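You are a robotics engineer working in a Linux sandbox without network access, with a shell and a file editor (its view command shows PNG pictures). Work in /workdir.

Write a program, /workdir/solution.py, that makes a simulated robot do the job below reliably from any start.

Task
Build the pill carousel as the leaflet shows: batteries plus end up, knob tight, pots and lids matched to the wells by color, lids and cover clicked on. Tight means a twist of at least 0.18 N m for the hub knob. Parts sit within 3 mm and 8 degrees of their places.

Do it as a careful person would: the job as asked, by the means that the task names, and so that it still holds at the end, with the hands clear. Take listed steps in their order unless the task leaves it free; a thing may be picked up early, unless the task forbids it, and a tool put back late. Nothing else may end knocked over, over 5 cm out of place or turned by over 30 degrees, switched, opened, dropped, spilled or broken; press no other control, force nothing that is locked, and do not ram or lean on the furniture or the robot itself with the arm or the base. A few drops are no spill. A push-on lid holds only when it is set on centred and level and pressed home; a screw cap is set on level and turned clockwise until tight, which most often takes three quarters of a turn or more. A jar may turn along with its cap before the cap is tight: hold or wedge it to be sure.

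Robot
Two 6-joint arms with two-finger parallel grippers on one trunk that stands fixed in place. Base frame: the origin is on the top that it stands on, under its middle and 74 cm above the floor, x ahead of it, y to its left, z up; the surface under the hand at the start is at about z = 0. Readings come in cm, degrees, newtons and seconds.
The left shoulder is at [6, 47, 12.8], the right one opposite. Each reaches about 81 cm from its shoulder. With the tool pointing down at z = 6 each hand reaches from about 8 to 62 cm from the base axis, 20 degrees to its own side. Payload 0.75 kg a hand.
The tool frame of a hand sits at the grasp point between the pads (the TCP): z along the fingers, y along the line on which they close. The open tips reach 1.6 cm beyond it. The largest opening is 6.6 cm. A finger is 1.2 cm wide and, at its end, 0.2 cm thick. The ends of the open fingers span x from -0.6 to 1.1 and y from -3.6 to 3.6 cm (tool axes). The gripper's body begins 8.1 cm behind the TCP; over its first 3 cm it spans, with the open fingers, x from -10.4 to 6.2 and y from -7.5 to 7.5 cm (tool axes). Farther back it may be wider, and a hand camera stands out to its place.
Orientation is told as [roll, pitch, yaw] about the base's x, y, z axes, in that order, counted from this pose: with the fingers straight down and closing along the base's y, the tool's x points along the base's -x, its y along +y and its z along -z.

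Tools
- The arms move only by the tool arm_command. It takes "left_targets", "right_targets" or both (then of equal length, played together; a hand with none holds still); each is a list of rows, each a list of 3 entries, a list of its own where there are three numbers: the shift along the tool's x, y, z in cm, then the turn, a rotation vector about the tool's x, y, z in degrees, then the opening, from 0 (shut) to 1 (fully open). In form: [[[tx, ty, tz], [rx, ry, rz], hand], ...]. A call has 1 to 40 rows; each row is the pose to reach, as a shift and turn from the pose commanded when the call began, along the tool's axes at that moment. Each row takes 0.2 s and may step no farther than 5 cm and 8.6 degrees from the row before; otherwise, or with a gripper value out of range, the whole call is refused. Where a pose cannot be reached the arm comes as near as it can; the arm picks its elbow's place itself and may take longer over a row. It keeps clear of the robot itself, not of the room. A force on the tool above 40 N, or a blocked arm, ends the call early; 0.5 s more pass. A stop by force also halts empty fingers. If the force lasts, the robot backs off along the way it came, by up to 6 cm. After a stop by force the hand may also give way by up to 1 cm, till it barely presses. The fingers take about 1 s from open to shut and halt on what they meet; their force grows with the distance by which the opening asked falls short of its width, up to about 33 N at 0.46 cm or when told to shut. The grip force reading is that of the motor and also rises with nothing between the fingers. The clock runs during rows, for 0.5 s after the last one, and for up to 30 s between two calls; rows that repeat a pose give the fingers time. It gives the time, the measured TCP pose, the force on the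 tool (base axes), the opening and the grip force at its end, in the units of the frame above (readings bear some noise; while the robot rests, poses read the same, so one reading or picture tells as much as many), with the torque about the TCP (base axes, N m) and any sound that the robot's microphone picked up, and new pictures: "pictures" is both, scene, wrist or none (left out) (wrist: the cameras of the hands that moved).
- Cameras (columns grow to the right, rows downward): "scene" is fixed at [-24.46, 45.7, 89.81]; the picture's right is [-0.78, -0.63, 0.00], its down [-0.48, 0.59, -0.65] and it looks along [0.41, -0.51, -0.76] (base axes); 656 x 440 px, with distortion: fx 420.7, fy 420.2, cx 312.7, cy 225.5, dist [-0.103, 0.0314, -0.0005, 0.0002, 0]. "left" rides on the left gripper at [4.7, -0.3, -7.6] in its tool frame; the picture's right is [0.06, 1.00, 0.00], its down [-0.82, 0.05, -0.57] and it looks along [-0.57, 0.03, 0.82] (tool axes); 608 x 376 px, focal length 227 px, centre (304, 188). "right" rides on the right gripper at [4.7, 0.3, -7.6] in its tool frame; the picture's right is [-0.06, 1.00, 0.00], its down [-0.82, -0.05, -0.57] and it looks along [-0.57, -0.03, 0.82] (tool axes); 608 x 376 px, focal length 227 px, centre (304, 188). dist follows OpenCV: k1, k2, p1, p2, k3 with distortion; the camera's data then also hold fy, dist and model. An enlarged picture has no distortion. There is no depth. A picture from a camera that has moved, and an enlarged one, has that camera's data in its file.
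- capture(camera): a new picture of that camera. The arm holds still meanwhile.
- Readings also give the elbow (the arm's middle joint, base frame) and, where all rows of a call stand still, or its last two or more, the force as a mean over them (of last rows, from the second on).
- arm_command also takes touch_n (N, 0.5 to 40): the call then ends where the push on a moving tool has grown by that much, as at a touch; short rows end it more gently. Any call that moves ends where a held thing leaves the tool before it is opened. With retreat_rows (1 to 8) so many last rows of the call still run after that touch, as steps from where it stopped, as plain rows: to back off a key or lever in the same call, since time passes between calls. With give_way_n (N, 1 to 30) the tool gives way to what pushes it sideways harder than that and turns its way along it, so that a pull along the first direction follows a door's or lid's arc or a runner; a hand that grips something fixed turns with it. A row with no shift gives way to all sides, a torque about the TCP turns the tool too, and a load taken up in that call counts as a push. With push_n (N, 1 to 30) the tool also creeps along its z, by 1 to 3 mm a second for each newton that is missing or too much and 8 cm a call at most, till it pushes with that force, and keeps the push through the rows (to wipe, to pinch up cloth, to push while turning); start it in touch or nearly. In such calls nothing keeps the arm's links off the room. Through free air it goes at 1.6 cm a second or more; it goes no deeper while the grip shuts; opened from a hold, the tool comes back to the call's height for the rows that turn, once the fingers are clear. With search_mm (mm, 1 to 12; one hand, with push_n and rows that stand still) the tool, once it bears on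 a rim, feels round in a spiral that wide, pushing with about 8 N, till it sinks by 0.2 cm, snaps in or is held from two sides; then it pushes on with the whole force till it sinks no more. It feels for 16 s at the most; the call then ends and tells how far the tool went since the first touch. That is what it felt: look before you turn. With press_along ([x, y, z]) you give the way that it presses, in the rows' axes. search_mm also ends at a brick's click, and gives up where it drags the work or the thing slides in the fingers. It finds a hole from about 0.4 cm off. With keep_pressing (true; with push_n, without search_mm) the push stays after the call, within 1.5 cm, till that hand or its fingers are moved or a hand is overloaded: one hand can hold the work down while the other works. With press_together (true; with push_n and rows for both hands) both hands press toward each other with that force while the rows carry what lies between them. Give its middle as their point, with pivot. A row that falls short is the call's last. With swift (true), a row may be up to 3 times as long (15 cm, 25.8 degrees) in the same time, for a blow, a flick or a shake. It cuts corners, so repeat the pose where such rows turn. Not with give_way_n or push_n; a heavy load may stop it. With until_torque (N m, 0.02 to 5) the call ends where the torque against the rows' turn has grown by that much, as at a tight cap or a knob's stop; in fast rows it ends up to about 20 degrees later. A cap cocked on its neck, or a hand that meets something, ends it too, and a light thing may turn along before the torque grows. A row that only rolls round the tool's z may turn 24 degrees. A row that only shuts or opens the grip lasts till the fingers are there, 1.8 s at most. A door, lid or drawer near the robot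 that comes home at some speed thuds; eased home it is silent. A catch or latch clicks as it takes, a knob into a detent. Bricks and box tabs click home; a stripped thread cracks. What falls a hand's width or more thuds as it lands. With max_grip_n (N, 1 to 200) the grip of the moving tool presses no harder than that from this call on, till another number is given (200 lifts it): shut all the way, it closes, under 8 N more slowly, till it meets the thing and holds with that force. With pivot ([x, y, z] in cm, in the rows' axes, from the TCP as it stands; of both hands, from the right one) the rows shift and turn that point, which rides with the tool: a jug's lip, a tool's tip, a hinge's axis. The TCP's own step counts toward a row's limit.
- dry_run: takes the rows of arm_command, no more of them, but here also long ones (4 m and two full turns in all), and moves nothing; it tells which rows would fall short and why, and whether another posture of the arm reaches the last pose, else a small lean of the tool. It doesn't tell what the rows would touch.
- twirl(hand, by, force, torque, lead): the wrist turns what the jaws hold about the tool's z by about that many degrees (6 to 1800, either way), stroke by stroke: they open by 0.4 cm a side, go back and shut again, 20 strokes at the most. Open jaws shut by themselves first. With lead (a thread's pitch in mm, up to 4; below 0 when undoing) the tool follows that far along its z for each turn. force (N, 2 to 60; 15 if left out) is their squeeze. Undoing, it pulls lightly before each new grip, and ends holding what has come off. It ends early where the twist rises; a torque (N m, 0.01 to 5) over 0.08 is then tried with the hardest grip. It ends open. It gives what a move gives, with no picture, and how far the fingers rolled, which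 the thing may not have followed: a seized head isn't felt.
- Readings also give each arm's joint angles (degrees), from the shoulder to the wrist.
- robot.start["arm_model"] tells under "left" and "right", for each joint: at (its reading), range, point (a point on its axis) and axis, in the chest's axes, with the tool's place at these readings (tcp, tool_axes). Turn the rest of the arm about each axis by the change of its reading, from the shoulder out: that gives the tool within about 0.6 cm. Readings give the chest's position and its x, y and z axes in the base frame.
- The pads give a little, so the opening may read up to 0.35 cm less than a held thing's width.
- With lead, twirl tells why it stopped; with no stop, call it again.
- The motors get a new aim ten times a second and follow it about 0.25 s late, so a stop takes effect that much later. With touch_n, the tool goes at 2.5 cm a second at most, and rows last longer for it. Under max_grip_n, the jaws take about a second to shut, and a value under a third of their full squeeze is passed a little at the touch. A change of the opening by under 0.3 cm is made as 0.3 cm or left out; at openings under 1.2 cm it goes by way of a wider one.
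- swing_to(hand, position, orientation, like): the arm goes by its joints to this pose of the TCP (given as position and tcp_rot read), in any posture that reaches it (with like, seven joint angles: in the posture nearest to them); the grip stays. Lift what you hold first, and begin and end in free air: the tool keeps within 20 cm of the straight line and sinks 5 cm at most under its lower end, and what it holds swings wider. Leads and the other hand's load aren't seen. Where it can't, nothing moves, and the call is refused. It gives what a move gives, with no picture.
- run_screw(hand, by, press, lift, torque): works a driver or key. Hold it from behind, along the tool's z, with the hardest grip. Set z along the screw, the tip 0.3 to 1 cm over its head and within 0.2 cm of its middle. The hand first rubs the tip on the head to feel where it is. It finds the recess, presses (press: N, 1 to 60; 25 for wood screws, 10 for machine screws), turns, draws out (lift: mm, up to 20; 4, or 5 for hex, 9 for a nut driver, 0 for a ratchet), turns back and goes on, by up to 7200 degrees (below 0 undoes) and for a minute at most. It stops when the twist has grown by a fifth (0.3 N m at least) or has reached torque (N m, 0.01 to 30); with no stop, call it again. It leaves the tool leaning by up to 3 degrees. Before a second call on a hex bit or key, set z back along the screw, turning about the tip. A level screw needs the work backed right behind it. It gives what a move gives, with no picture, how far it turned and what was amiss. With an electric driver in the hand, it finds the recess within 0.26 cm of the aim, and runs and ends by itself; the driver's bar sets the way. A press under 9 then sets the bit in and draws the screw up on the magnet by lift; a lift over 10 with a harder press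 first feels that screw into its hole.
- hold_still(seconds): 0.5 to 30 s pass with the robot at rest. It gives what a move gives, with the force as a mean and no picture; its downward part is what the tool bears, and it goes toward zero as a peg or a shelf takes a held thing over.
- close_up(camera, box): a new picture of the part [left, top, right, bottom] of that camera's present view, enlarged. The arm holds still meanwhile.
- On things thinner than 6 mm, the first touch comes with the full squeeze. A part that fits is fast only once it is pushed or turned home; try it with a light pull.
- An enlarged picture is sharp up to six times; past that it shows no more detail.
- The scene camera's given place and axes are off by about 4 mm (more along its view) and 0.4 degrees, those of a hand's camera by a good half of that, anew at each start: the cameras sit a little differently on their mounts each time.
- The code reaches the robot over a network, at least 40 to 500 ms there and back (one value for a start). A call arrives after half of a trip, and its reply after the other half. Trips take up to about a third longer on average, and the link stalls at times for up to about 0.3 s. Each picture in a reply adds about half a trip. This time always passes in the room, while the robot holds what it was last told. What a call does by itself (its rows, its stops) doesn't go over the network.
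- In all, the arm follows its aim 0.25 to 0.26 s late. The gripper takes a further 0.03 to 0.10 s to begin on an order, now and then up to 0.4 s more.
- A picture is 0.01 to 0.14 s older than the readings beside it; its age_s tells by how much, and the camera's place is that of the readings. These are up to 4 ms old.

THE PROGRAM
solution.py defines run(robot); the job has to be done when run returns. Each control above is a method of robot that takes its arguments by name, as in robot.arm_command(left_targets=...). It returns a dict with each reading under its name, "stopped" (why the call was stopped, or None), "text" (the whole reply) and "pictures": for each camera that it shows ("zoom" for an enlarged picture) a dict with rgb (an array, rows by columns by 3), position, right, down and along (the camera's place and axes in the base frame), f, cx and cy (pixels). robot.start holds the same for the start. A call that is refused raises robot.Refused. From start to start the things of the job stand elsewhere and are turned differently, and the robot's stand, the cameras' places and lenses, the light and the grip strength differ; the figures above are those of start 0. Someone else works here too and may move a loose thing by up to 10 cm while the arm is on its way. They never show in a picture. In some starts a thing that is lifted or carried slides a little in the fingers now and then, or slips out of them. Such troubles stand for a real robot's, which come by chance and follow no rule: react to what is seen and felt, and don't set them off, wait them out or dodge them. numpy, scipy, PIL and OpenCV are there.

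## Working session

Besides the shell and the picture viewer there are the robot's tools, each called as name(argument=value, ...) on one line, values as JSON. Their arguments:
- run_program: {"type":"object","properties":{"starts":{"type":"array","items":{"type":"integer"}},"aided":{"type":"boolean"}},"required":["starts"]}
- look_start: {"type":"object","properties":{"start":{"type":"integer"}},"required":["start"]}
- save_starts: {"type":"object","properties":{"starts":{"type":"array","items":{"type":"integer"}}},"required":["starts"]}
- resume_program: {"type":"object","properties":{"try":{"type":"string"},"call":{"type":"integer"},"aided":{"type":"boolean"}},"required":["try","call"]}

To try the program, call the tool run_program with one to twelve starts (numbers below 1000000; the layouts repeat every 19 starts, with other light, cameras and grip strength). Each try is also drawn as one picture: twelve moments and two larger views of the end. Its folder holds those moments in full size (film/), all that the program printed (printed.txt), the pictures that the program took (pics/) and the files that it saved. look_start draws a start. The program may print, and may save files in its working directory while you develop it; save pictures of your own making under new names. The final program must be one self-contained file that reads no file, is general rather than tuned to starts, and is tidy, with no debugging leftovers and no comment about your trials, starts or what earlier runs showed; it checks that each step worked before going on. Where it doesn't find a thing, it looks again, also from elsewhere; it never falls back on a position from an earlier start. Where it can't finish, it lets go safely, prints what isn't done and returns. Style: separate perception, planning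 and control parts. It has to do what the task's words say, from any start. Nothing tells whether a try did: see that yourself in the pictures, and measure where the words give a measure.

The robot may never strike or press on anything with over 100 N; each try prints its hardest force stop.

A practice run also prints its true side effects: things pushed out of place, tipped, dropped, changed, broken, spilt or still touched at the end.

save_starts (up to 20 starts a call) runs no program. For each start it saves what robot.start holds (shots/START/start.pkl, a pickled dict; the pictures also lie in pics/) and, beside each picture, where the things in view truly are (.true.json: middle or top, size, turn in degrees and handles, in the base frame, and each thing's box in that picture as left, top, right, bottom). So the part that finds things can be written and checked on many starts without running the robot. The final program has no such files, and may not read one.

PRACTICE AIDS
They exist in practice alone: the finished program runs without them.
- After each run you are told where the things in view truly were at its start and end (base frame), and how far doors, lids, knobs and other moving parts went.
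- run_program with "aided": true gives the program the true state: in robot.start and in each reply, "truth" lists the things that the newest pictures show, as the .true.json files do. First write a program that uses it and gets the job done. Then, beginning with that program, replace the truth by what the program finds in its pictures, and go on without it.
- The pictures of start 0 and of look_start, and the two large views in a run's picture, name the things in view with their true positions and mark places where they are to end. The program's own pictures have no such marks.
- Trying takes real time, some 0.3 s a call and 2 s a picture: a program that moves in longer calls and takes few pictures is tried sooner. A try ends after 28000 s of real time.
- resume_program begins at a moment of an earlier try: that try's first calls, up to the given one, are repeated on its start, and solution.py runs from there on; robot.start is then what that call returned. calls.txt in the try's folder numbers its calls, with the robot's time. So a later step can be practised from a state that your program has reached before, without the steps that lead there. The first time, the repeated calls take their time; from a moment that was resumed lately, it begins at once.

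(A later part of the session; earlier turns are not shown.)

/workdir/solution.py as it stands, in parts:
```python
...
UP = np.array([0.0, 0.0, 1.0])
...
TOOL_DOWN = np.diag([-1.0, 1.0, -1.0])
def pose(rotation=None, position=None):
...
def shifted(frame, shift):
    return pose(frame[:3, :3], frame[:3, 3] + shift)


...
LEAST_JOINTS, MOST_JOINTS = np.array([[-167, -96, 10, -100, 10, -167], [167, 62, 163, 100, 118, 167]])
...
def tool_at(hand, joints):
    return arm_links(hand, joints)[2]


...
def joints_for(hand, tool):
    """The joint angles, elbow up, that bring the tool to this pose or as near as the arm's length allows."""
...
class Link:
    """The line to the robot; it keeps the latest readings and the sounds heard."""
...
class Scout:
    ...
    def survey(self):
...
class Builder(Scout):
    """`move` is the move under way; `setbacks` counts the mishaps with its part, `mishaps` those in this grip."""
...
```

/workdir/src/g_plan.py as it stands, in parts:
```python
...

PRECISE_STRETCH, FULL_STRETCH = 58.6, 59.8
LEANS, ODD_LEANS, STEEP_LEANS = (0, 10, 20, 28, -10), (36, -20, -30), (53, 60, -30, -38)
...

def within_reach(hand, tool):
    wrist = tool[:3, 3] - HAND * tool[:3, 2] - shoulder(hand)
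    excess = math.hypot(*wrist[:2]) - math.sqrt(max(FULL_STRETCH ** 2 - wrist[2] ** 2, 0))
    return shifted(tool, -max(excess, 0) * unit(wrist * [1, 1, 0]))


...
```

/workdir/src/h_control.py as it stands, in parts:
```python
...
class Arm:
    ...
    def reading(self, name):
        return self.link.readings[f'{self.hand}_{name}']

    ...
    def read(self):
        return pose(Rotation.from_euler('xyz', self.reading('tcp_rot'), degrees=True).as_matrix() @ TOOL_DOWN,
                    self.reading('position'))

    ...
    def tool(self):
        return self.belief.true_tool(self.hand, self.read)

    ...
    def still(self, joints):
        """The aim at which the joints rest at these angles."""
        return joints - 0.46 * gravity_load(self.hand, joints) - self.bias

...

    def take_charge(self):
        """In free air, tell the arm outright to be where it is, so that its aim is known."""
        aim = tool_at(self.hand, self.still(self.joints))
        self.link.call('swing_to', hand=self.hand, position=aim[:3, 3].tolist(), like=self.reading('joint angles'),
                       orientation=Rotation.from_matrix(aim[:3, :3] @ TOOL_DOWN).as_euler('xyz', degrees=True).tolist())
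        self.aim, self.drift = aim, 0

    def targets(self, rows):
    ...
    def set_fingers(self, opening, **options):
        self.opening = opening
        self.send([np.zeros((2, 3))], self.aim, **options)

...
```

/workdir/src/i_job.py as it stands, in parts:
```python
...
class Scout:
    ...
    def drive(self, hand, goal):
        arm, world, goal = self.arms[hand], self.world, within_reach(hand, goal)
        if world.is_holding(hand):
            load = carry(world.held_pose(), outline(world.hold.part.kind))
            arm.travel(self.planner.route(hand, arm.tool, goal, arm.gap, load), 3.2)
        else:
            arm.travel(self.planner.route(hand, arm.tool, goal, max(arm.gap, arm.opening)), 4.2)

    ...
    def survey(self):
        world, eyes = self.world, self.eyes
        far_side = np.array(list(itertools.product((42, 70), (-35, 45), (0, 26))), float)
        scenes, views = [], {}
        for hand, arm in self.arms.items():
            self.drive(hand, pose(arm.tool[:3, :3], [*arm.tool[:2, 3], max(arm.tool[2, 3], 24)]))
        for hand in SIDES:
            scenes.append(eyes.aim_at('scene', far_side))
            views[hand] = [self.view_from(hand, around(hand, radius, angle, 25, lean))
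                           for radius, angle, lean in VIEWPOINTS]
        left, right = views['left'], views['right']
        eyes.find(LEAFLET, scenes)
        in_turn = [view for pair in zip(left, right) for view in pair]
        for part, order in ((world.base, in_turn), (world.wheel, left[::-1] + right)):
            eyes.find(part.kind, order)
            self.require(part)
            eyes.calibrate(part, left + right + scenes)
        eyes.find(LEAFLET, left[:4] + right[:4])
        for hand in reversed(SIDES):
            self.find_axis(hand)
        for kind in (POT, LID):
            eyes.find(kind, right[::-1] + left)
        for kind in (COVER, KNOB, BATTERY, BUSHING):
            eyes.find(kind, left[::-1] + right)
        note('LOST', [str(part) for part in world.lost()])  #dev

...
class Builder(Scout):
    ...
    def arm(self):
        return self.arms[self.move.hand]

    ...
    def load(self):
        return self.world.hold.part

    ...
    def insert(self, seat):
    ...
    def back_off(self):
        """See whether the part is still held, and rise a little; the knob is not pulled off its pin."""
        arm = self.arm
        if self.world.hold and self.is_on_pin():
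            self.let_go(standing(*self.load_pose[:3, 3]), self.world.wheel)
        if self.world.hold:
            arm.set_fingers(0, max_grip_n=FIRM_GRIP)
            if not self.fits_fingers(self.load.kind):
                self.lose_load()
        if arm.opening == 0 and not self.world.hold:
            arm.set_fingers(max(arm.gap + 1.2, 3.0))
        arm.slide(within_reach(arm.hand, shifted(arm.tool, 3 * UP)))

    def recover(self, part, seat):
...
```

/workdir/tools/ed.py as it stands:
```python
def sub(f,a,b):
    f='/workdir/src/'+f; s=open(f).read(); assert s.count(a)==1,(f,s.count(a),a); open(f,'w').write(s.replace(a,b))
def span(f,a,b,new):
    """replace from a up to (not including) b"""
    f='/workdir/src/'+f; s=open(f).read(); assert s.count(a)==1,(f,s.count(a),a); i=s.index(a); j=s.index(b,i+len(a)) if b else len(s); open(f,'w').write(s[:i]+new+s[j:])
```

View /workdir/view/a.png

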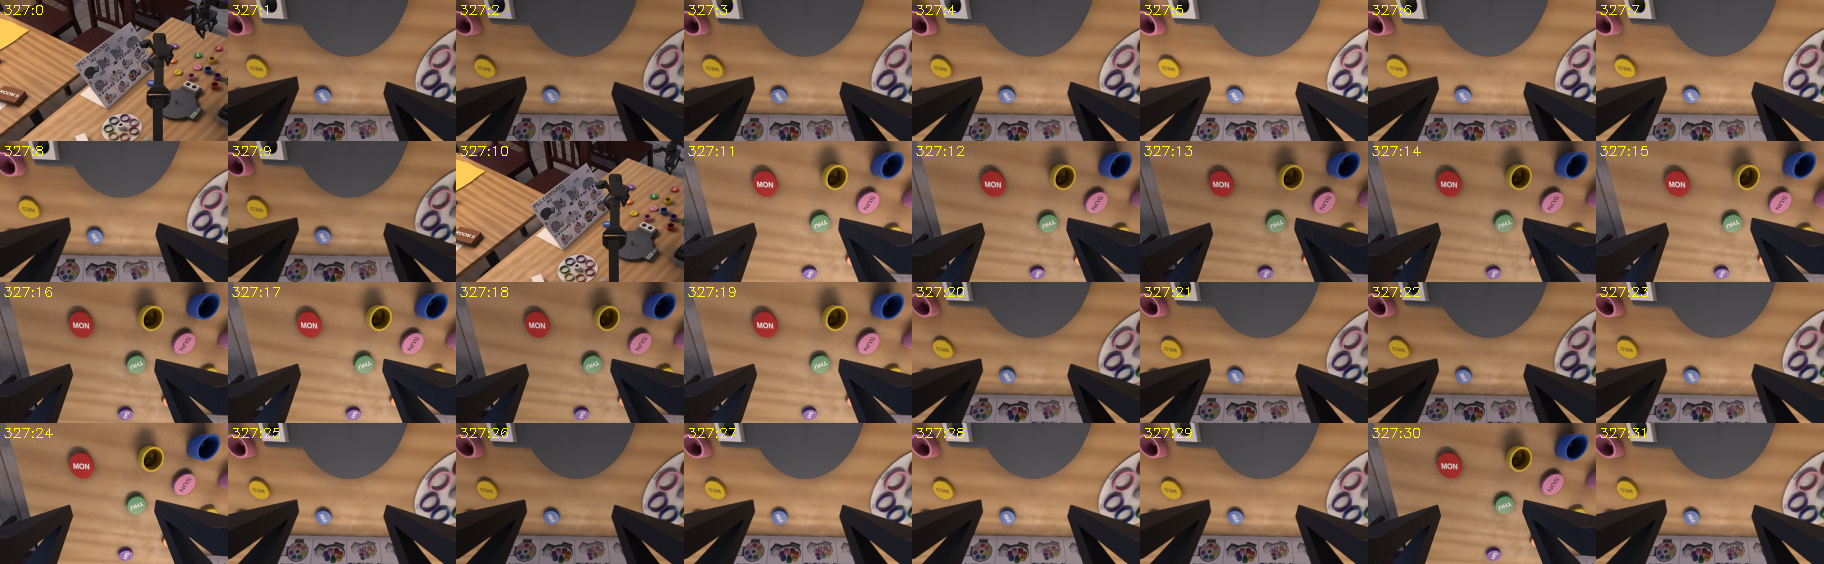

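```bash
cd /workdir; head -32 runs/054_start327/calls.txt; cat runs/054_start327/printed.txt | cut -c1-200; head -14 runs/054_start319/calls.txt; python - <<'E'
import json
for n in ('000_left','010_zoom','012_zoom','014_zoom','000_right','031_zoom'):
    j=json.load(open(f'runs/054_start327/pics/{n}.json')); print(n,{k:j[k] for k in ('position','right','along')})
E
sed -n '/^def joints_for/,/^def /p;/^def tool_at/,/^def /p;/^def stretch/,/^def /p;/^def steps_between/,/^def /p;/^LEAST_JOINTS/p;/^MOST_JOINTS/p' src/*.py; grep -n "def note\|def checkpoint\|def restore" -r src tools/*.py | head; cat tools/build.py
```

```text
1 2.2 s arm_command
2 3.4 s swing_to
3 5.1 s arm_command
4 6.1 s swing_to
5 6.5 s close_up
6 10.3 s arm_command
7 11.4 s arm_command
8 11.7 s close_up
9 13.0 s arm_command
10 13.3 s close_up
11 14.5 s arm_command
12 14.8 s close_up
13 16.1 s arm_command
14 16.4 s close_up
15 17.7 s arm_command
16 18.0 s close_up
17 19.2 s arm_command
18 19.5 s close_up
19 20.8 s arm_command
20 21.1 s close_up
21 22.3 s arm_command
22 22.7 s close_up
23 23.9 s arm_command
24 24.2 s close_up
25 24.7 s close_up
26 25.9 s arm_command
27 26.3 s close_up
28 27.5 s arm_command
29 27.9 s close_up
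30 29.1 s arm_command
31 29.4 s close_up
32 30.6 s arm_command
Stopped: the wheel is nowhere to be seen. Not fitted: battery, battery, cover, bushing, wheel, knob, green pot, yellow pot, orange pot, red pot, pink pot, purple pot, blue pot, green lid, yellow lid, 
1 1.8 s arm_command
2 2.7 s swing_to
3 4.8 s arm_command
4 5.7 s swing_to
5 5.8 s close_up
6 8.6 s arm_command
7 12.5 s arm_command
8 12.6 s close_up
9 17.0 s arm_command
10 17.2 s close_up
11 20.1 s arm_command
12 20.3 s close_up
13 23.3 s arm_command
14 23.4 s close_up
000_left {'position': [30.53, 2.34, 29.1], 'right': [-0.0512, 0.9986, 0.0117], 'along': [0.5664, 0.0386, -0.8232]}
010_zoom {'position': [29.61, 3.77, 32.08], 'right': [-0.0514, 0.9986, 0.0079], 'along': [0.5681, 0.0357, -0.8223]}
012_zoom {'position': [29.61, 3.78, 32.1], 'right': [-0.0514, 0.9986, 0.0078], 'along': [0.5681, 0.0356, -0.8222]}
014_zoom {'position': [29.6, 3.79, 32.12], 'right': [-0.0514, 0.9986, 0.0076], 'along': [0.5682, 0.0355, -0.8222]}
000_right {'position': [22.87, -21.81, 39.14], 'right': [0.0562, 0.9983, -0.0158], 'along': [0.5646, -0.0448, -0.8242]}
031_zoom {'position': [27.65, -41.95, 27.54], 'right': [-0.1471, 0.9891, -0.0002], 'along': [0.5682, 0.0843, -0.8186]}
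def steps_between(a, b, stride, swing=8.0):
    """Poses in a straight line after a, up to and with b, no more than `stride` cm and `swing` degrees apart."""
    count = max(1, math.ceil(max(np.linalg.norm(b[:3, 3] - a[:3, 3]) / stride, angle_apart(a, b) / swing)))
    return [between(a, b, k / count) for k in range(1, count + 1)]


class Shape:
    """A part as upright tubes and convex blocks, with the edges that show in a picture."""

    def __init__(self):
        self.rings, self.walls, self.lines, self.tubes, self.hulls = [], [], [], [], []

    def ring(self, radius, z, at=(0, 0)):
        self.rings.append((*at, radius, z))
        return self

    def wall(self, radius, low, high, at=(0, 0)):
        self.walls.append((*at, radius, low, high))
        return self

    def line(self, a, b):
        self.lines.append((np.array(a, float), np.array(b, float)))
        return self

    def solid_tube(self, inner, outer, low, high, at=(0, 0)):
        self.tubes.append((*at, inner, outer, low, high))
        return self

    def solid_hull(self, corners):
        self.hulls.append(np.unique(ConvexHull(corners).equations.round(6), axis=0))
        return self

    def solid_box(self, low, high):
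        return self.solid_hull(list(itertools.product(*zip(low, high))))

    def tube(self, inner, outer, low, high, at=(0, 0)):
        self.solid_tube(inner, outer, low, high, at).wall(outer, low, high, at)
        self.ring(outer, low, at).ring(outer, high, at)
        return self.ring(inner, high, at) if inner else self

    def box(self, low, high):
        corners = list(itertools.product(*zip(low, high)))
        for a, b in itertools.combinations(corners, 2):
            if sum(i != j for i, j in zip(a, b)) == 1:
                self.line(a, b)
        return self.solid_box(low, high)

    def edges(self, eye, step):
        """Points along the edges, about a step apart, and the edges' directions there."""
        points, directions = [], []
        for x, y, radius, z in self.rings:
            a = np.linspace(0, 2 * np.pi, max(12, int(2 * np.pi * radius / step)), endpoint=False)
            points.append(np.c_[x + radius * np.cos(a), y + radius * np.sin(a), np.full(len(a), z)])
            directions.append(np.c_[-np.sin(a), np.cos(a), np.zeros(len(a))])
        lines = list(self.lines)
        for x, y, radius, low, high in self.walls:
            away = math.hypot(eye[0] - x, eye[1] - y)
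            for side in (-1, 1) if away > 1.3 * radius else ():
                a = math.atan2(eye[1] - y, eye[0] - x) + side * math.acos(radius / away)
                foot = np.array([x + radius * math.cos(a), y + radius * math.sin(a), 0])
                lines.append((foot + low * UP, foot + high * UP))
        for a, b in lines:
            count = max(1, int(np.linalg.norm(b - a) / step))
            points.append(a + np.outer((np.arange(count) + 0.5) / count, b - a))
            directions.append(np.tile(unit(b - a), (count, 1)))
        return np.vstack(points), np.vstack(directions)

    def hides(self, points, eye, margin=-0.02):
        """Which points the solids, grown by the margin, hide from the eye."""
        rays = eye - points
        rays[np.abs(rays) < 1e-9] = 1e-9
        hidden = np.zeros(len(points), bool)
        for x, y, inner, outer, low, high in self.tubes:
            ends = (np.array([[low - margin], [high + margin]]) - points[:, 2]) / rays[:, 2]
            first, last = np.clip(ends.min(0), 0, 1), np.clip(ends.max(0), 0, 1)
            start, way = points[:, :2] - (x, y), rays[:, :2]
            nearest = np.clip(-(start * way).sum(1) / (way * way).sum(1), first, last)
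            away = [np.linalg.norm(start + way * t[:, None], axis=1) for t in (nearest, first, last)]
            hidden |= (last > first) & (away[0] < outer + margin) & (np.maximum(away[1], away[2]) > inner - margin)
        for planes in self.hulls:
            slope = rays @ planes[:, :3].T + 1e-12
            crossing = (margin - points @ planes[:, :3].T - planes[:, 3]) / slope
            way_in, way_out = np.where(slope < 0, crossing, 0), np.where(slope > 0, crossing, 1)
            hidden |= way_out.min(1, initial=1) > way_in.max(1, initial=0)
        return hidden

    def distances(self, points):
        """How far the points are from the solids; below zero inside them."""
        nearest = np.full(len(points), np.inf)
        for x, y, inner, outer, low, high in self.tubes:
            away = np.hypot(points[:, 0] - x, points[:, 1] - y)
            across = np.maximum(away - outer, inner - away) if inner else away - outer
            along = np.maximum(points[:, 2] - high, low - points[:, 2])
            outside = np.hypot(np.maximum(across, 0), np.maximum(along, 0))
            nearest = np.minimum(nearest, outside + np.minimum(np.maximum(across, along), 0))
        for planes in self.hulls:
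            nearest = np.minimum(nearest, (points @ planes[:, :3].T + planes[:, 3]).max(1))
        return nearest


def room_about(points, solids):
LEAST_JOINTS, MOST_JOINTS = np.array([[-167, -96, 10, -100, 10, -167], [167, 62, 163, 100, 118, 167]])
def tool_at(hand, joints):
    return arm_links(hand, joints)[2]


def stretch(hand, tool):
def stretch(hand, tool):
    """How far the wrist is from the shoulder."""
    return float(np.linalg.norm(tool[:3, 3] - HAND * tool[:3, 2] - shoulder(hand)))


def joints_for(hand, tool):
def joints_for(hand, tool):
    """The joint angles, elbow up, that bring the tool to this pose or as near as the arm's length allows."""
    side, upper = SIDES[hand], np.linalg.norm(UPPER_ARM)
    wrist = tool[:3, 3] - HAND * tool[:3, 2] - shoulder(hand)
    out, span = math.hypot(wrist[0], wrist[1]), np.linalg.norm(wrist)
    bend = math.acos(np.clip((upper ** 2 + span ** 2 - FOREARM ** 2) / (2 * upper * span), -1, 1))
    rise = math.atan2(out, wrist[2]) - bend
    drop = math.degrees(math.atan2(upper * math.cos(rise) - wrist[2], out - upper * math.sin(rise)))
    lift = math.degrees(rise - math.atan2(UPPER_ARM[0], UPPER_ARM[2]))
    m = (spin(2, heading(wrist)) @ spin(1, drop)).T @ tool[:3, :3] @ spin(1, -90)
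    roll, pitch, twist = np.degrees([math.atan2(m[1, 0], -m[2, 0]), math.acos(np.clip(m[0, 0], -1, 1)),
                                     math.atan2(m[0, 1], m[0, 2])])
    return np.array([-side * heading(wrist), lift, drop + 90 - lift, -side * roll, pitch, -side * twist])


def gravity_load(hand, joints):
tools/d3.py:5:def note(*w): print(*[f'{x:.2f}' if isinstance(x,float) else x for x in w],file=out,flush=True)
tools/harness.py:41:def note(*words):
tools/harness.py:63:def checkpoint(job, name):
tools/harness.py:76:def restore(job):
"""build.py final | build.py dev [experiment.py] [run:call]"""
import sys, glob, re
text=''.join(open(f).read() for f in sorted(glob.glob('/workdir/src/*.py')))
if sys.argv[1]=='final':
    text=''.join(l for l in text.splitlines(True) if not l.rstrip().endswith('#dev'))
else:
    text=text.replace('def run(robot):','def _main(robot):')+open('/workdir/tools/harness.py').read()
    for f in sys.argv[2:]:
        if ':' in f: text+='\nRESUME = (%r, %s)\n'%tuple(f.split(':'))
        else: text+='\n\n'+open(f).read()
compile(text,'solution','exec'); open('/workdir/solution.py','w').write(text); print(len(text.splitlines()),'lines')
```

```bash
cd /workdir; cp bak/final_04/solution.py /tmp/diag.py; cat >> /tmp/diag.py <<'E'


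def run(robot):
    print(robot.start['text'][:900])
    plain = Link.call
    count = [0]
    def call(self, name, **k):
        count[0] += 1
        if count[0] > 9:
            raise SystemError('enough')
        rows = k.get('left_targets') or k.get('right_targets')
        try:
            r = plain(self, name, **k)
        except Mishap as m:
            print(count[0], name, 'MISHAP', m); raise
        print(count[0], name, list(k)[:1], rows and len(rows), rows and np.round(rows[0][0] + rows[0][1], 2), rows and np.round(rows[-1][0] + rows[-1][1], 1))
        if name != 'close_up':
            print('   ', r['stopped'], '|', ' '.join(l for l in r['text'].splitlines() if not l.startswith(('left_', 'right_', 'chest')))[:600])
            print('   ', r['left_position'], r['left_joint angles'], r['right_position'], r['right_joint angles'])
        return r
    Link.call = call
    try:
        Builder(robot).survey()
    except SystemError:
        pass
E
cp /tmp/diag.py solution.py
```

```text
(no output)
```

run_program(starts=[327])

```text
start 327: the program ran to its end; ended at 13 s after 9 calls; force stops 0; side effects: none; picture: runs/055_start327/film.png
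truly, at the start (base frame, cm): carousel base middle [24.4, 3.1, 3.5], turned -90.0 degrees; battery middle [22.9, 34.0, 2.5], turned -10.0 degrees; battery middle [35.6, 61.5, 2.5], turned -65.0 degrees; pill pot middle [16.7, -16.0, 1.7], turned 78.0 degrees; pill pot middle [6.0, -30.0, 1.7], turned 127.0 degrees; pill pot middle [29.3, -33.5, 1.7], turned 33.0 degrees; pill pot middle [12.1, -23.6, 1.7], turned 174.0 degrees; pill pot middle [26.4, -24.7, 1.7], turned 167.0 degrees; pill pot middle [19.3, -23.1, 1.7], turned 147.0 degrees; pill pot middle [31.0, -15.1, 1.7], turned -75.0 degrees; brass bushing middle [24.1, 40.5, 1.9], turned 17.0 degrees; day wheel middle [39.2, 33.7, 1.8], turned -76.0 degrees; pill pot lid middle [32.2, -45.8, 0.6], turned 95.0 degrees; pill pot lid middle [48.3, -21.6, 0.6], turned 115.0 degrees; pill pot lid middle [39.9, -15.0, 0.6], turned -98.0 degrees; pill pot lid middle [38.8, -33.7, 0.6], turned -58.0 degrees
truly, at the end (base frame, cm): carousel base middle [24.4, 3.1, 3.5], turned -90.0 degrees; battery middle [22.9, 34.0, 2.5], turned -10.0 degrees; battery middle [35.6, 61.5, 2.5], turned -65.0 degrees; pill pot middle [16.7, -16.0, 1.7], turned 78.0 degrees; pill pot middle [6.0, -30.0, 1.7], turned 127.0 degrees; pill pot middle [29.3, -33.5, 1.7], turned 33.0 degrees; pill pot middle [12.1, -23.6, 1.7], turned 174.0 degrees; pill pot middle [26.4, -24.7, 1.7], turned 167.0 degrees; pill pot middle [19.3, -23.1, 1.7], turned 147.0 degrees; pill pot middle [31.0, -15.1, 1.7], turned -75.0 degrees; brass bushing middle [24.1, 40.5, 1.9], turned 17.0 degrees; day wheel middle [39.2, 33.7, 1.8], turned -76.0 degrees; pill pot lid middle [32.2, -45.8, 0.6], turned 95.0 degrees; pill pot lid middle [48.3, -21.6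, 0.6], turned 115.0 degrees; pill pot lid middle [39.9, -15.0, 0.6], turned -98.0 degrees; pill pot lid middle [38.8, -33.7, 0.6], turned -58.0 degrees
: [8.9, -43.7, 43.1]
chest position: [0.02, -0.01, 12.8]
chest axes: [[1.0, 0.0, 0.0], [0.0, 1.0, 0.0], [0.0, 0.0, 1.0]]
1 arm_command ['left_targets'] 7 [ 0.57  0.85 -2.46  2.04 -1.38  0.02] [ 1.4  2.1 -3.8  1.5 -1.   0. ]
    None | time_s: 2.1 left joints allow a turn about the tool's z of: [230.0, -120.0]
    [34.12, 4.3, 24.95] [56.6, 51.1, 0.0, 2.1, 0.1, 126.8, 56.2] [27.5, -22.25, 31.53] [49.0, -3.0, 0.0, 76.6, 0.0, 107.5, 48.7]
2 swing_to ['hand'] None None None
    None | time_s: 3.4
    [34.18, 4.22, 24.71] [56.6, 51.3, 0.0, 2.5, 0.1, 126.5, 56.2] [27.5, -22.26, 31.53] [49.0, -3.0, 0.0, 76.6, 0.0, 107.5, 48.7]
3 arm_command ['right_targets'] 4 [ 0.11 -0.09 -0.64 -1.   -0.69 -0.  ] [ 0.1 -0.1 -0.6 -1.  -0.7 -0. ]
    None | time_s: 5.0 right joints allow a turn about the tool's z of: [120.0, -220.0]
    [34.26, 4.08, 24.46] [56.6, 49.7, 0.0, 6.3, 0.1, 124.6, 56.1] [27.52, -22.24, 31.72] [49.0, -3.0, 0.0, 76.3, 0.0, 107.6, 48.7]
4 swing_to ['hand'] None None None
    None | time_s: 6.1
    [34.26, 4.08, 24.46] [56.6, 49.7, 0.0, 6.3, 0.1, 124.6, 56.1] [27.51, -22.22, 31.74] [49.0, -3.0, 0.0, 76.3, 0.1, 107.5, 48.7]
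5 close_up ['camera'] None None None
6 arm_command ['right_targets'] 14 [-0.13 -0.89  0.33 -0.25 -0.38 -0.66] [ -5.  -19.1  11.8   0.1  -0.8 -11.8]
    None | time_s: 10.2 right joints allow a turn about the tool's z of: [170.0, -170.0]
    [34.26, 4.09, 24.49] [56.6, 49.6, 0.0, 6.5, 0.1, 124.5, 56.1] [32.4, -41.34, 19.86] [12.1, -16.4, 0.0, 112.9, -0.1, 83.7, 0.1]
7 arm_command ['left_targets'] 17 [ 0.51  0.5  -0.08  0.08 -0.07  0.38] [ 4.1  1.  -0.  -0.   0.  59.5]
    None | time_s: 11.4 left hand out of reach, approached as far as the arm can: row 1 (row 1: joint 3, 5 at its end (1 is at the shoulder); short by 0.6 cm and 0.0 degrees) left joints allow a turn about the tool's z of: [230.0, -110.0]
    [34.25, 4.09, 24.5] [56.6, 49.5, 0.0, 6.5, 0.1, 124.5, 56.1] [32.35, -41.35, 19.87] [12.1, -16.4, 0.0, 112.9, -0.1, 83.8, 0.1]
8 close_up ['camera'] None None None
9 arm_command ['left_targets'] 18 [ 0.31  0.93 -0.53  0.38 -0.51 -0.09] [-14.9  35.2  -0.7  -0.1 -10.8   9.6]
    None | time_s: 12.9 left hand out of reach, approached as far as the arm can: row 1 (row 1: joint 3, 5 at its end (1 is at the shoulder); short by 1.2 cm and 1.0 degrees) left joints allow a turn about the tool's z of: [230.0, -110.0]
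    [34.14, 4.24, 24.77] [56.6, 49.5, 0.0, 6.1, 0.1, 125.1, 56.1] [32.35, -41.35, 19.88] [12.2, -16.4, 0.0, 112.9, -0.1, 83.8, 0.1]
```

```bash
cd /workdir; cp bak/final_04/solution.py solution.py; python - <<'E'
import json,glob,numpy as np
seen={}
for d in glob.glob('runs/*_start*'):
    s=int(d.split('start')[-1].split('_')[0]) if d.split('start')[-1].isdigit() else None
    try:
        l=json.load(open(d+'/pics/000_left.json'));r=json.load(open(d+'/pics/000_right.json'))
        if s is not None: seen[s]=(l['position'],r['position'])
    except Exception as e: pass
print(len(seen))
for s,(l,r) in sorted(seen.items()):
    if l[1]<38 or r[1]>-38: print(s,l,r)
E
```

```text
159
1 [24.15, 0.68, 29.16] [34.89, -46.74, 28.71]
2 [29.63, 7.92, 29.25] [34.68, -30.52, 32.55]
3 [24.09, 1.26, 29.04] [25.07, -29.31, 39.28]
4 [30.42, 3.37, 29.13] [26.56, -27.57, 36.67]
6 [29.8, 7.16, 29.15] [26.57, -27.55, 41.55]
8 [34.92, 46.62, 27.87] [24.01, -35.85, 41.05]
9 [24.07, 0.95, 29.05] [25.8, -28.61, 39.5]
12 [24.12, 0.34, 29.03] [33.61, -37.89, 33.18]
13 [35.09, 46.58, 35.49] [26.55, -37.42, 36.19]
14 [30.33, 3.9, 29.02] [25.08, -29.16, 36.65]
16 [29.19, 9.84, 29.15] [25.05, -19.01, 38.19]
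17 [30.48, 2.37, 29.03] [34.83, -46.66, 28.28]
20 [30.31, 4.44, 29.19] [34.93, -46.77, 28.7]
21 [24.07, 1.41, 29.17] [30.6, -22.22, 31.69]
22 [30.32, 4.54, 29.05] [27.7, -26.16, 32.92]
23 [24.09, 1.28, 29.11] [31.41, -39.49, 38.89]
26 [34.91, 46.8, 27.83] [27.82, -37.55, 38.29]
28 [24.1, 1.63, 31.09] [36.56, -39.1, 32.12]
30 [23.92, 3.85, 33.71] [25.51, -28.82, 36.22]
31 [24.01, 2.95, 33.59] [26.28, -27.98, 41.59]
34 [29.47, 8.58, 29.11] [34.92, -46.69, 28.49]
35 [30.18, 5.53, 31.57] [25.51, -17.93, 35.48]
36 [30.51, 2.51, 29.09] [34.86, -46.72, 28.3]
37 [35.07, 46.64, 34.58] [23.13, -34.41, 35.41]
41 [30.25, 5.06, 29.03] [29.65, -23.57, 29.36]
58 [24.16, 0.35, 29.13] [34.89, -46.68, 28.68]
59 [30.02, 6.11, 29.19] [32.88, -23.56, 29.38]
60 [30.39, 3.88, 29.02] [23.55, -21.06, 38.03]
66 [24.07, 1.31, 29.03] [26.54, -27.63, 37.58]
72 [29.24, 9.55, 31.18] [34.99, -46.61, 30.57]
74 [23.98, 3.22, 34.28] [34.99, -46.59, 33.51]
78 [24.04, 1.87, 29.17] [34.93, -29.38, 29.38]
80 [24.12, 1.06, 29.12] [28.39, -37.82, 34.0]
82 [24.13, 1.21, 32.8] [24.78, -19.32, 36.23]
83 [24.14, -0.46, 29.12] [22.64, -31.52, 42.07]
87 [24.08, 1.12, 29.09] [31.73, -32.99, 32.4]
88 [29.98, 6.35, 29.1] [28.64, -24.96, 35.75]
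89 [35.1, 46.59, 35.79] [25.88, -36.84, 36.51]
90 [30.08, 5.77, 31.33] [29.58, -33.63, 37.65]
92 [29.15, 9.48, 29.07] [35.07, -30.11, 32.42]
96 [24.15, 0.49, 29.12] [34.95, -46.73, 28.68]
98 [24.08, 1.61, 29.02] [29.0, -24.54, 31.46]
100 [35.09, 46.59, 36.87] [23.6, -37.34, 37.52]
101 [30.24, 4.57, 29.1] [27.53, -26.41, 36.64]
104 [34.9, 46.72, 27.82] [26.42, -37.57, 41.66]
105 [24.11, -1.02, 29.57] [23.73, -30.5, 39.82]
106 [30.36, 3.78, 29.04] [30.45, -22.42, 32.16]
107 [30.49, 2.85, 29.03] [40.27, -35.91, 29.28]
110 [29.36, 8.95, 29.12] [34.84, -46.62, 28.54]
111 [29.32, 9.6, 31.94] [30.95, -21.63, 29.35]
112 [29.84, 7.02, 29.07] [34.96, -46.73, 28.34]
140 [34.93, 46.77, 27.82] [25.38, -33.0, 42.43]
142 [34.92, 46.7, 27.84] [27.06, -27.03, 38.35]
143 [35.05, 46.84, 34.79] [25.61, -32.94, 35.51]
144 [29.69, 7.75, 29.15] [24.95, -18.97, 33.84]
145 [23.95, 3.62, 33.51] [31.21, -28.02, 29.4]
147 [29.94, 6.34, 29.04] [26.24, -28.05, 37.29]
148 [28.74, 11.09, 29.17] [34.9, -46.71, 28.56]
149 [23.78, 5.08, 34.61] [25.21, -18.67, 32.79]
150 [30.46, 2.82, 29.05] [34.81, -46.74, 28.32]
153 [24.16, -0.63, 29.09] [34.84, -46.69, 28.66]
154 [30.09, 5.84, 29.2] [34.63, -29.42, 29.43]
155 [30.32, 3.86, 28.97] [31.72, -32.41, 35.92]
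156 [24.12, 0.35, 29.11] [32.25, -36.23, 33.35]
158 [29.85, 6.85, 29.13] [26.93, -27.22, 40.39]
160 [35.09, 46.59, 36.72] [30.08, -36.01, 37.37]
161 [24.11, 1.04, 29.03] [28.52, -38.63, 36.09]
163 [24.13, 1.5, 31.43] [28.25, -25.67, 36.25]
164 [30.32, 4.17, 29.04] [25.47, -28.7, 38.81]
166 [24.02, 1.48, 29.02] [34.12, -34.86, 33.5]
167 [22.98, 8.17, 35.18] [35.02, -46.73, 34.62]
168 [29.72, 7.8, 29.13] [30.93, -21.44, 29.3]
169 [30.48, 2.97, 29.05] [34.98, -46.72, 28.29]
172 [24.15, -0.19, 29.12] [34.95, -46.59, 28.72]
173 [30.43, 3.45, 29.19] [30.21, -22.91, 29.43]
174 [24.12, 1.0, 29.0] [28.64, -29.1, 37.36]
175 [30.37, 3.93, 29.11] [29.78, -33.82, 37.67]
176 [34.93, 46.56, 27.84] [25.93, -34.91, 38.96]
177 [29.7, 7.5, 29.13] [28.78, -24.71, 35.41]
179 [34.9, 46.62, 27.87] [23.48, -30.78, 39.21]
180 [24.1, 0.87, 29.06] [34.24, -44.75, 34.14]
181 [34.9, 46.82, 27.85] [21.8, -36.58, 39.77]
182 [24.09, 0.91, 29.04] [28.89, -24.6, 29.38]
183 [24.12, 0.19, 29.03] [30.68, -35.12, 34.91]
184 [35.03, 46.6, 33.23] [22.62, -37.99, 33.98]
185 [29.99, 6.02, 29.03] [37.87, -32.87, 29.32]
186 [28.34, 12.19, 29.22] [34.84, -46.65, 28.61]
187 [29.06, 10.47, 32.86] [26.16, -16.81, 36.19]
188 [30.11, 5.36, 29.11] [34.83, -46.66, 28.34]
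191 [24.14, -0.46, 29.09] [34.97, -46.58, 28.69]
192 [30.07, 5.76, 29.15] [32.47, -31.7, 32.62]
193 [30.14, 5.71, 29.04] [27.39, -26.75, 35.98]
194 [24.16, -0.67, 29.08] [32.72, -33.02, 33.35]
196 [30.01, 6.02, 29.1] [27.16, -26.96, 37.68]
197 [34.91, 46.79, 27.82] [24.55, -37.16, 39.13]
199 [24.12, 0.21, 29.01] [36.72, -41.8, 34.77]
203 [35.08, 46.6, 35.66] [26.99, -33.51, 36.36]
207 [29.96, 6.43, 29.09] [34.91, -46.7, 28.34]
210 [24.12, 0.92, 29.11] [34.98, -46.64, 28.67]
259 [30.11, 5.55, 29.04] [22.9, -21.95, 38.21]
261 [24.0, 1.78, 29.04] [33.34, -29.96, 33.8]
278 [24.06, 1.24, 29.06] [26.85, -27.12, 32.78]
300 [29.26, 9.56, 32.67] [34.9, -46.68, 32.08]
319 [29.23, 9.45, 29.16] [34.98, -46.63, 28.56]
320 [29.74, 7.63, 29.12] [28.63, -25.11, 35.02]
321 [29.31, 9.21, 29.15] [34.89, -46.76, 28.4]
322 [34.96, 46.63, 27.84] [27.41, -35.42, 40.48]
324 [24.17, -0.37, 29.12] [34.73, -46.68, 28.57]
325 [30.32, 4.22, 29.13] [26.5, -27.76, 41.49]
326 [24.12, 0.54, 29.02] [23.5, -21.21, 37.69]
327 [30.53, 2.34, 29.1] [22.87, -21.81, 39.14]
328 [35.09, 46.57, 34.03] [25.91, -32.66, 34.79]
329 [29.87, 6.66, 29.11] [27.42, -26.65, 35.6]
331 [24.13, -0.78, 29.24] [33.43, -40.74, 36.1]
333 [34.96, 46.86, 31.15] [26.09, -33.24, 31.88]
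334 [24.07, 1.54, 29.07] [28.35, -25.6, 36.31]
335 [24.06, 1.5, 29.02] [31.46, -25.16, 29.32]
337 [30.31, 4.03, 29.03] [27.38, -26.6, 36.05]
338 [23.48, 6.24, 34.59] [35.06, -46.72, 34.03]
339 [28.8, 11.24, 32.59] [25.52, -18.0, 37.16]
340 [30.02, 5.91, 29.08] [34.95, -46.6, 28.33]
354 [24.13, -0.36, 29.02] [24.71, -29.53, 39.13]
```

```bash
cd /workdir/tools; cat > /tmp/e.py <<'E'
from ed import *
sub('g_plan.py','''PRECISE_STRETCH, FULL_STRETCH = 58.6, 59.8''','''EASY_STRETCH, PRECISE_STRETCH, FULL_STRETCH = 57.0, 58.6, 59.8''')
sub('g_plan.py','''def within_reach(hand, tool):''','''def within_reach(hand, tool, most=FULL_STRETCH):''')
sub('g_plan.py','''math.sqrt(max(FULL_STRETCH ** 2 - wrist[2] ** 2, 0))''','''math.sqrt(max(most ** 2 - wrist[2] ** 2, 0))''')
sub('h_control.py','''    def take_charge(self):
        """In free air, tell the arm outright to be where it is, so that its aim is known."""
        aim = tool_at(self.hand, self.still(self.joints))
        self.link.call('swing_to', hand=self.hand, position=aim[:3, 3].tolist(), like=self.reading('joint angles'),
                       orientation=Rotation.from_matrix(aim[:3, :3] @ TOOL_DOWN).as_euler('xyz', degrees=True).tolist())
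        self.aim, self.drift = aim, 0
''','''    def swing(self, joints, like):
        aim = tool_at(self.hand, self.still(joints))
        self.link.call('swing_to', hand=self.hand, position=aim[:3, 3].tolist(), like=like,
                       orientation=Rotation.from_matrix(aim[:3, :3] @ TOOL_DOWN).as_euler('xyz', degrees=True).tolist())
        self.aim, self.drift = aim, 0

    def take_charge(self):
        """In free air, tell the arm outright to be where it is, so that its aim is known."""
        self.swing(self.joints, self.reading('joint angles'))

    def free_elbow(self):
        """An arm that has gone straight can't follow rows; bend it by its joints."""
        if self.reading('joint angles')[3] < LEAST_JOINTS[2]:
            joints = joints_for(self.hand, within_reach(self.hand, self.read, EASY_STRETCH))
            self.swing(joints, np.insert(joints, 2, 0).tolist())
''')
sub('i_job.py','''        arm, world, goal = self.arms[hand], self.world, within_reach(hand, goal)
''','''        arm, world, goal = self.arms[hand], self.world, within_reach(hand, goal)
        arm.free_elbow()
''')
sub('i_job.py','''            self.drive(hand, pose(arm.tool[:3, :3], [*arm.tool[:2, 3], max(arm.tool[2, 3], 24)]))
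''','''            raised = shifted(arm.tool, max(24 - arm.tool[2, 3], 0) * UP)
            with contextlib.suppress(Mishap):
                self.drive(hand, within_reach(hand, raised, EASY_STRETCH))
''')
sub('i_job.py','''        if arm.opening == 0 and not self.world.hold:
            arm.set_fingers(max(arm.gap + 1.2, 3.0))
''','''        if arm.opening == 0 and not self.world.hold:
            arm.set_fingers(max(arm.gap + 1.2, 3.0))
        arm.free_elbow()
''')
E
PYTHONPATH=.:$PYTHONPATH python /tmp/e.py; python build.py final && python lint.py; mkdir -p ../bak/final_05; cp ../solution.py ../bak/final_05/; cd ..
python - <<'E'
s=open('bak/final_05/solution.py').read()
d=open('/tmp/diag.py').read()[len(open('bak/final_04/solution.py').read()):]
a="self.drive(hand, within_reach(hand, raised, EASY_STRETCH))"
assert a in s
open('solution.py','w').write(s.replace(a,"self.drive(hand, raised)")+d.replace("print(robot.start['text'][:900])","pass").replace("count[0] > 9","count[0] > 13"))
E
```

```text
2320 lines
single use: ['__str__', 'run']
undefined: set()
2321 lines; >120: 0 >130: 0 >140: 0 max 120
["                print(f'Setback with the {part}: {mishap}.')", "        print('The carousel is built.')", '        print(f\'Stopped: {trouble}. Not fitted: {", ".join(left) or "nothing"}.\')']
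```

run_program(starts=[327])

```text
start 327: the program ran to its end; ended at 26 s after 13 calls; force stops 0; side effects: none; picture: runs/056_start327/film.png
truly, at the start (base frame, cm): carousel base middle [24.4, 3.1, 3.5], turned -90.0 degrees; battery middle [22.9, 34.0, 2.5], turned -10.0 degrees; battery middle [35.6, 61.5, 2.5], turned -65.0 degrees; pill pot middle [16.7, -16.0, 1.7], turned 78.0 degrees; pill pot middle [6.0, -30.0, 1.7], turned 127.0 degrees; pill pot middle [29.3, -33.5, 1.7], turned 33.0 degrees; pill pot middle [12.1, -23.6, 1.7], turned 174.0 degrees; pill pot middle [26.4, -24.7, 1.7], turned 167.0 degrees; pill pot middle [19.3, -23.1, 1.7], turned 147.0 degrees; pill pot middle [31.0, -15.1, 1.7], turned -75.0 degrees; brass bushing middle [24.1, 40.5, 1.9], turned 17.0 degrees; day wheel middle [39.2, 33.7, 1.8], turned -76.0 degrees; pill pot lid middle [32.2, -45.8, 0.6], turned 95.0 degrees; pill pot lid middle [48.3, -21.6, 0.6], turned 115.0 degrees; pill pot lid middle [39.9, -15.0, 0.6], turned -98.0 degrees; pill pot lid middle [38.8, -33.7, 0.6], turned -58.0 degrees
truly, at the end (base frame, cm): carousel base middle [24.4, 3.1, 3.5], turned -90.0 degrees; battery middle [22.9, 34.0, 2.5], turned -10.0 degrees; battery middle [35.6, 61.5, 2.5], turned -65.0 degrees; pill pot middle [16.7, -16.0, 1.7], turned 78.0 degrees; pill pot middle [6.0, -30.0, 1.7], turned 127.0 degrees; pill pot middle [29.3, -33.5, 1.7], turned 33.0 degrees; pill pot middle [12.1, -23.6, 1.7], turned 174.0 degrees; pill pot middle [26.4, -24.7, 1.7], turned 167.0 degrees; pill pot middle [19.3, -23.1, 1.7], turned 147.0 degrees; pill pot middle [31.0, -15.1, 1.7], turned -75.0 degrees; brass bushing middle [24.1, 40.5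, 1.9], turned 17.0 degrees; day wheel middle [39.2, 33.7, 1.8], turned -76.0 degrees; pill pot lid middle [32.2, -45.8, 0.6], turned 95.0 degrees; pill pot lid middle [48.3, -21.6, 0.6], turned 115.0 degrees; pill pot lid middle [39.9, -15.0, 0.6], turned -98.0 degrees; pill pot lid middle [38.8, -33.7, 0.6], turned -58.0 degrees
's z of: [230.0, -120.0]
    [34.12, 4.3, 24.92] [56.6, 51.2, 0.0, 2.1, 0.1, 126.8, 56.2] [27.5, -22.25, 31.53] [49.0, -3.0, 0.0, 76.6, 0.0, 107.5, 48.7]
2 swing_to ['hand'] None None None
    None | time_s: 3.4
    [34.12, 4.3, 24.95] [56.6, 51.2, 0.0, 2.0, 0.1, 126.8, 56.2] [27.5, -22.25, 31.53] [49.0, -3.0, 0.0, 76.6, 0.0, 107.5, 48.7]
3 arm_command ['right_targets'] 4 [ 0.11 -0.08 -0.64 -1.   -0.69 -0.  ] [ 0.1 -0.1 -0.6 -1.  -0.7 -0. ]
    None | time_s: 5.1 right joints allow a turn about the tool's z of: [120.0, -220.0]
    [34.28, 4.06, 24.43] [56.6, 49.8, 0.0, 6.1, 0.1, 124.7, 56.1] [27.5, -22.25, 31.75] [49.0, -3.0, 0.0, 76.2, 0.0, 107.7, 48.7]
4 swing_to ['hand'] None None None
    None | time_s: 6.1
    [34.28, 4.06, 24.44] [56.6, 49.8, 0.0, 6.2, 0.1, 124.6, 56.1] [27.51, -22.21, 31.76] [49.0, -3.0, 0.0, 76.2, 0.1, 107.6, 48.7]
5 close_up ['camera'] None None None
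6 arm_command ['right_targets'] 14 [-0.15 -0.87  0.34 -0.35 -0.38 -0.66] [ -5.  -19.1  11.8   0.1  -0.8 -11.8]
    None | time_s: 10.3 right joints allow a turn about the tool's z of: [170.0, -170.0]
    [34.27, 4.07, 24.46] [56.6, 49.6, 0.0, 6.4, 0.1, 124.6, 56.1] [32.35, -41.29, 19.91] [12.2, -16.5, 0.0, 112.9, 0.0, 83.7, 0.2]
7 swing_to ['hand'] None None None
    None | time_s: 12.3
    [32.04, 7.44, 23.98] [56.6, 26.2, 0.0, 50.5, 0.1, 104.5, 56.1] [32.35, -41.29, 19.92] [12.2, -16.5, 0.0, 112.9, 0.0, 83.7, 0.2]
8 arm_command ['left_targets'] 16 [ 0.01 -0.39  0.49 -0.52  0.18  1.85] [ 1.9 -2.1 -0.6  0.3 -0.6 59.5]
    None | time_s: 16.3 left joints allow a turn about the tool's z of: [170.0, -170.0]
    [30.07, 5.34, 24.83] [59.9, 28.1, 0.0, 45.7, 0.1, 106.5, 0.1] [32.35, -41.3, 19.93] [12.2, -16.5, 0.0, 112.9, 0.0, 83.7, 0.2]
9 close_up ['camera'] None None None
10 arm_command ['left_targets'] 18 [ 0.51  0.89 -0.29  0.05 -0.49 -1.24] [ 19.6  33.7  -0.4  -5.8  -9.2 -49.7]
    None | time_s: 21.4 left joints allow a turn about the tool's z of: [170.0, -170.0]
    [49.34, 39.31, 24.91] [10.1, 9.3, 0.0, 74.7, -0.2, 86.1, 0.1] [32.35, -41.31, 19.95] [12.2, -16.5, 0.0, 112.9, 0.0, 83.7, 0.2]
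11 close_up ['camera'] None None None
12 arm_command ['left_targets'] 11 [ 0.96 -0.04 -0.32 -0.12 -0.3   0.07] [11.7  0.  -2.  -0.   0.4 -0. ]
    None | time_s: 24.9 left joints allow a turn about the tool's z of: [170.0, -170.0]
    [37.5, 41.3, 24.97] [10.2, -14.0, 0.0, 101.5, 0.1, 82.4, 0.2] [32.34, -41.32, 19.96] [12.1, -16.6, 0.0, 112.9, 0.0, 83.7, 0.2]
13 close_up ['camera'] None None None
```

```bash
cd /workdir; cp bak/final_05/solution.py solution.py; cat runs/056_start327/printed.txt | cut -c1-220 | head -50
```

```text
1 arm_command ['left_targets'] 7 [ 0.57  0.85 -2.46  2.04 -1.38  0.02] [ 1.4  2.1 -3.8  1.5 -1.   0. ]
    None | time_s: 2.2 left joints allow a turn about the tool's z of: [230.0, -120.0]
    [34.12, 4.3, 24.92] [56.6, 51.2, 0.0, 2.1, 0.1, 126.8, 56.2] [27.5, -22.25, 31.53] [49.0, -3.0, 0.0, 76.6, 0.0, 107.5, 48.7]
2 swing_to ['hand'] None None None
    None | time_s: 3.4
    [34.12, 4.3, 24.95] [56.6, 51.2, 0.0, 2.0, 0.1, 126.8, 56.2] [27.5, -22.25, 31.53] [49.0, -3.0, 0.0, 76.6, 0.0, 107.5, 48.7]
3 arm_command ['right_targets'] 4 [ 0.11 -0.08 -0.64 -1.   -0.69 -0.  ] [ 0.1 -0.1 -0.6 -1.  -0.7 -0. ]
    None | time_s: 5.1 right joints allow a turn about the tool's z of: [120.0, -220.0]
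    [34.28, 4.06, 24.43] [56.6, 49.8, 0.0, 6.1, 0.1, 124.7, 56.1] [27.5, -22.25, 31.75] [49.0, -3.0, 0.0, 76.2, 0.0, 107.7, 48.7]
4 swing_to ['hand'] None None None
    None | time_s: 6.1
    [34.28, 4.06, 24.44] [56.6, 49.8, 0.0, 6.2, 0.1, 124.6, 56.1] [27.51, -22.21, 31.76] [49.0, -3.0, 0.0, 76.2, 0.1, 107.6, 48.7]
5 close_up ['camera'] None None None
6 arm_command ['right_targets'] 14 [-0.15 -0.87  0.34 -0.35 -0.38 -0.66] [ -5.  -19.1  11.8   0.1  -0.8 -11.8]
    None | time_s: 10.3 right joints allow a turn about the tool's z of: [170.0, -170.0]
    [34.27, 4.07, 24.46] [56.6, 49.6, 0.0, 6.4, 0.1, 124.6, 56.1] [32.35, -41.29, 19.91] [12.2, -16.5, 0.0, 112.9, 0.0, 83.7, 0.2]
7 swing_to ['hand'] None None None
    None | time_s: 12.3
    [32.04, 7.44, 23.98] [56.6, 26.2, 0.0, 50.5, 0.1, 104.5, 56.1] [32.35, -41.29, 19.92] [12.2, -16.5, 0.0, 112.9, 0.0, 83.7, 0.2]
8 arm_command ['left_targets'] 16 [ 0.01 -0.39  0.49 -0.52  0.18  1.85] [ 1.9 -2.1 -0.6  0.3 -0.6 59.5]
    None | time_s: 16.3 left joints allow a turn about the tool's z of: [170.0, -170.0]
    [30.07, 5.34, 24.83] [59.9, 28.1, 0.0, 45.7, 0.1, 106.5, 0.1] [32.35, -41.3, 19.93] [12.2, -16.5, 0.0, 112.9, 0.0, 83.7, 0.2]
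9 close_up ['camera'] None None None
10 arm_command ['left_targets'] 18 [ 0.51  0.89 -0.29  0.05 -0.49 -1.24] [ 19.6  33.7  -0.4  -5.8  -9.2 -49.7]
    None | time_s: 21.4 left joints allow a turn about the tool's z of: [170.0, -170.0]
    [49.34, 39.31, 24.91] [10.1, 9.3, 0.0, 74.7, -0.2, 86.1, 0.1] [32.35, -41.31, 19.95] [12.2, -16.5, 0.0, 112.9, 0.0, 83.7, 0.2]
11 close_up ['camera'] None None None
12 arm_command ['left_targets'] 11 [ 0.96 -0.04 -0.32 -0.12 -0.3   0.07] [11.7  0.  -2.  -0.   0.4 -0. ]
    None | time_s: 24.9 left joints allow a turn about the tool's z of: [170.0, -170.0]
    [37.5, 41.3, 24.97] [10.2, -14.0, 0.0, 101.5, 0.1, 82.4, 0.2] [32.34, -41.32, 19.96] [12.1, -16.6, 0.0, 112.9, 0.0, 83.7, 0.2]
13 close_up ['camera'] None None None
```

```bash
cd /workdir; cmp solution.py bak/final_05/solution.py && echo same; cp -r src bak/src_22; for s in $(seq 341 350); do ls -d runs/*_start$s 2>/dev/null; done
```

```text
same
```

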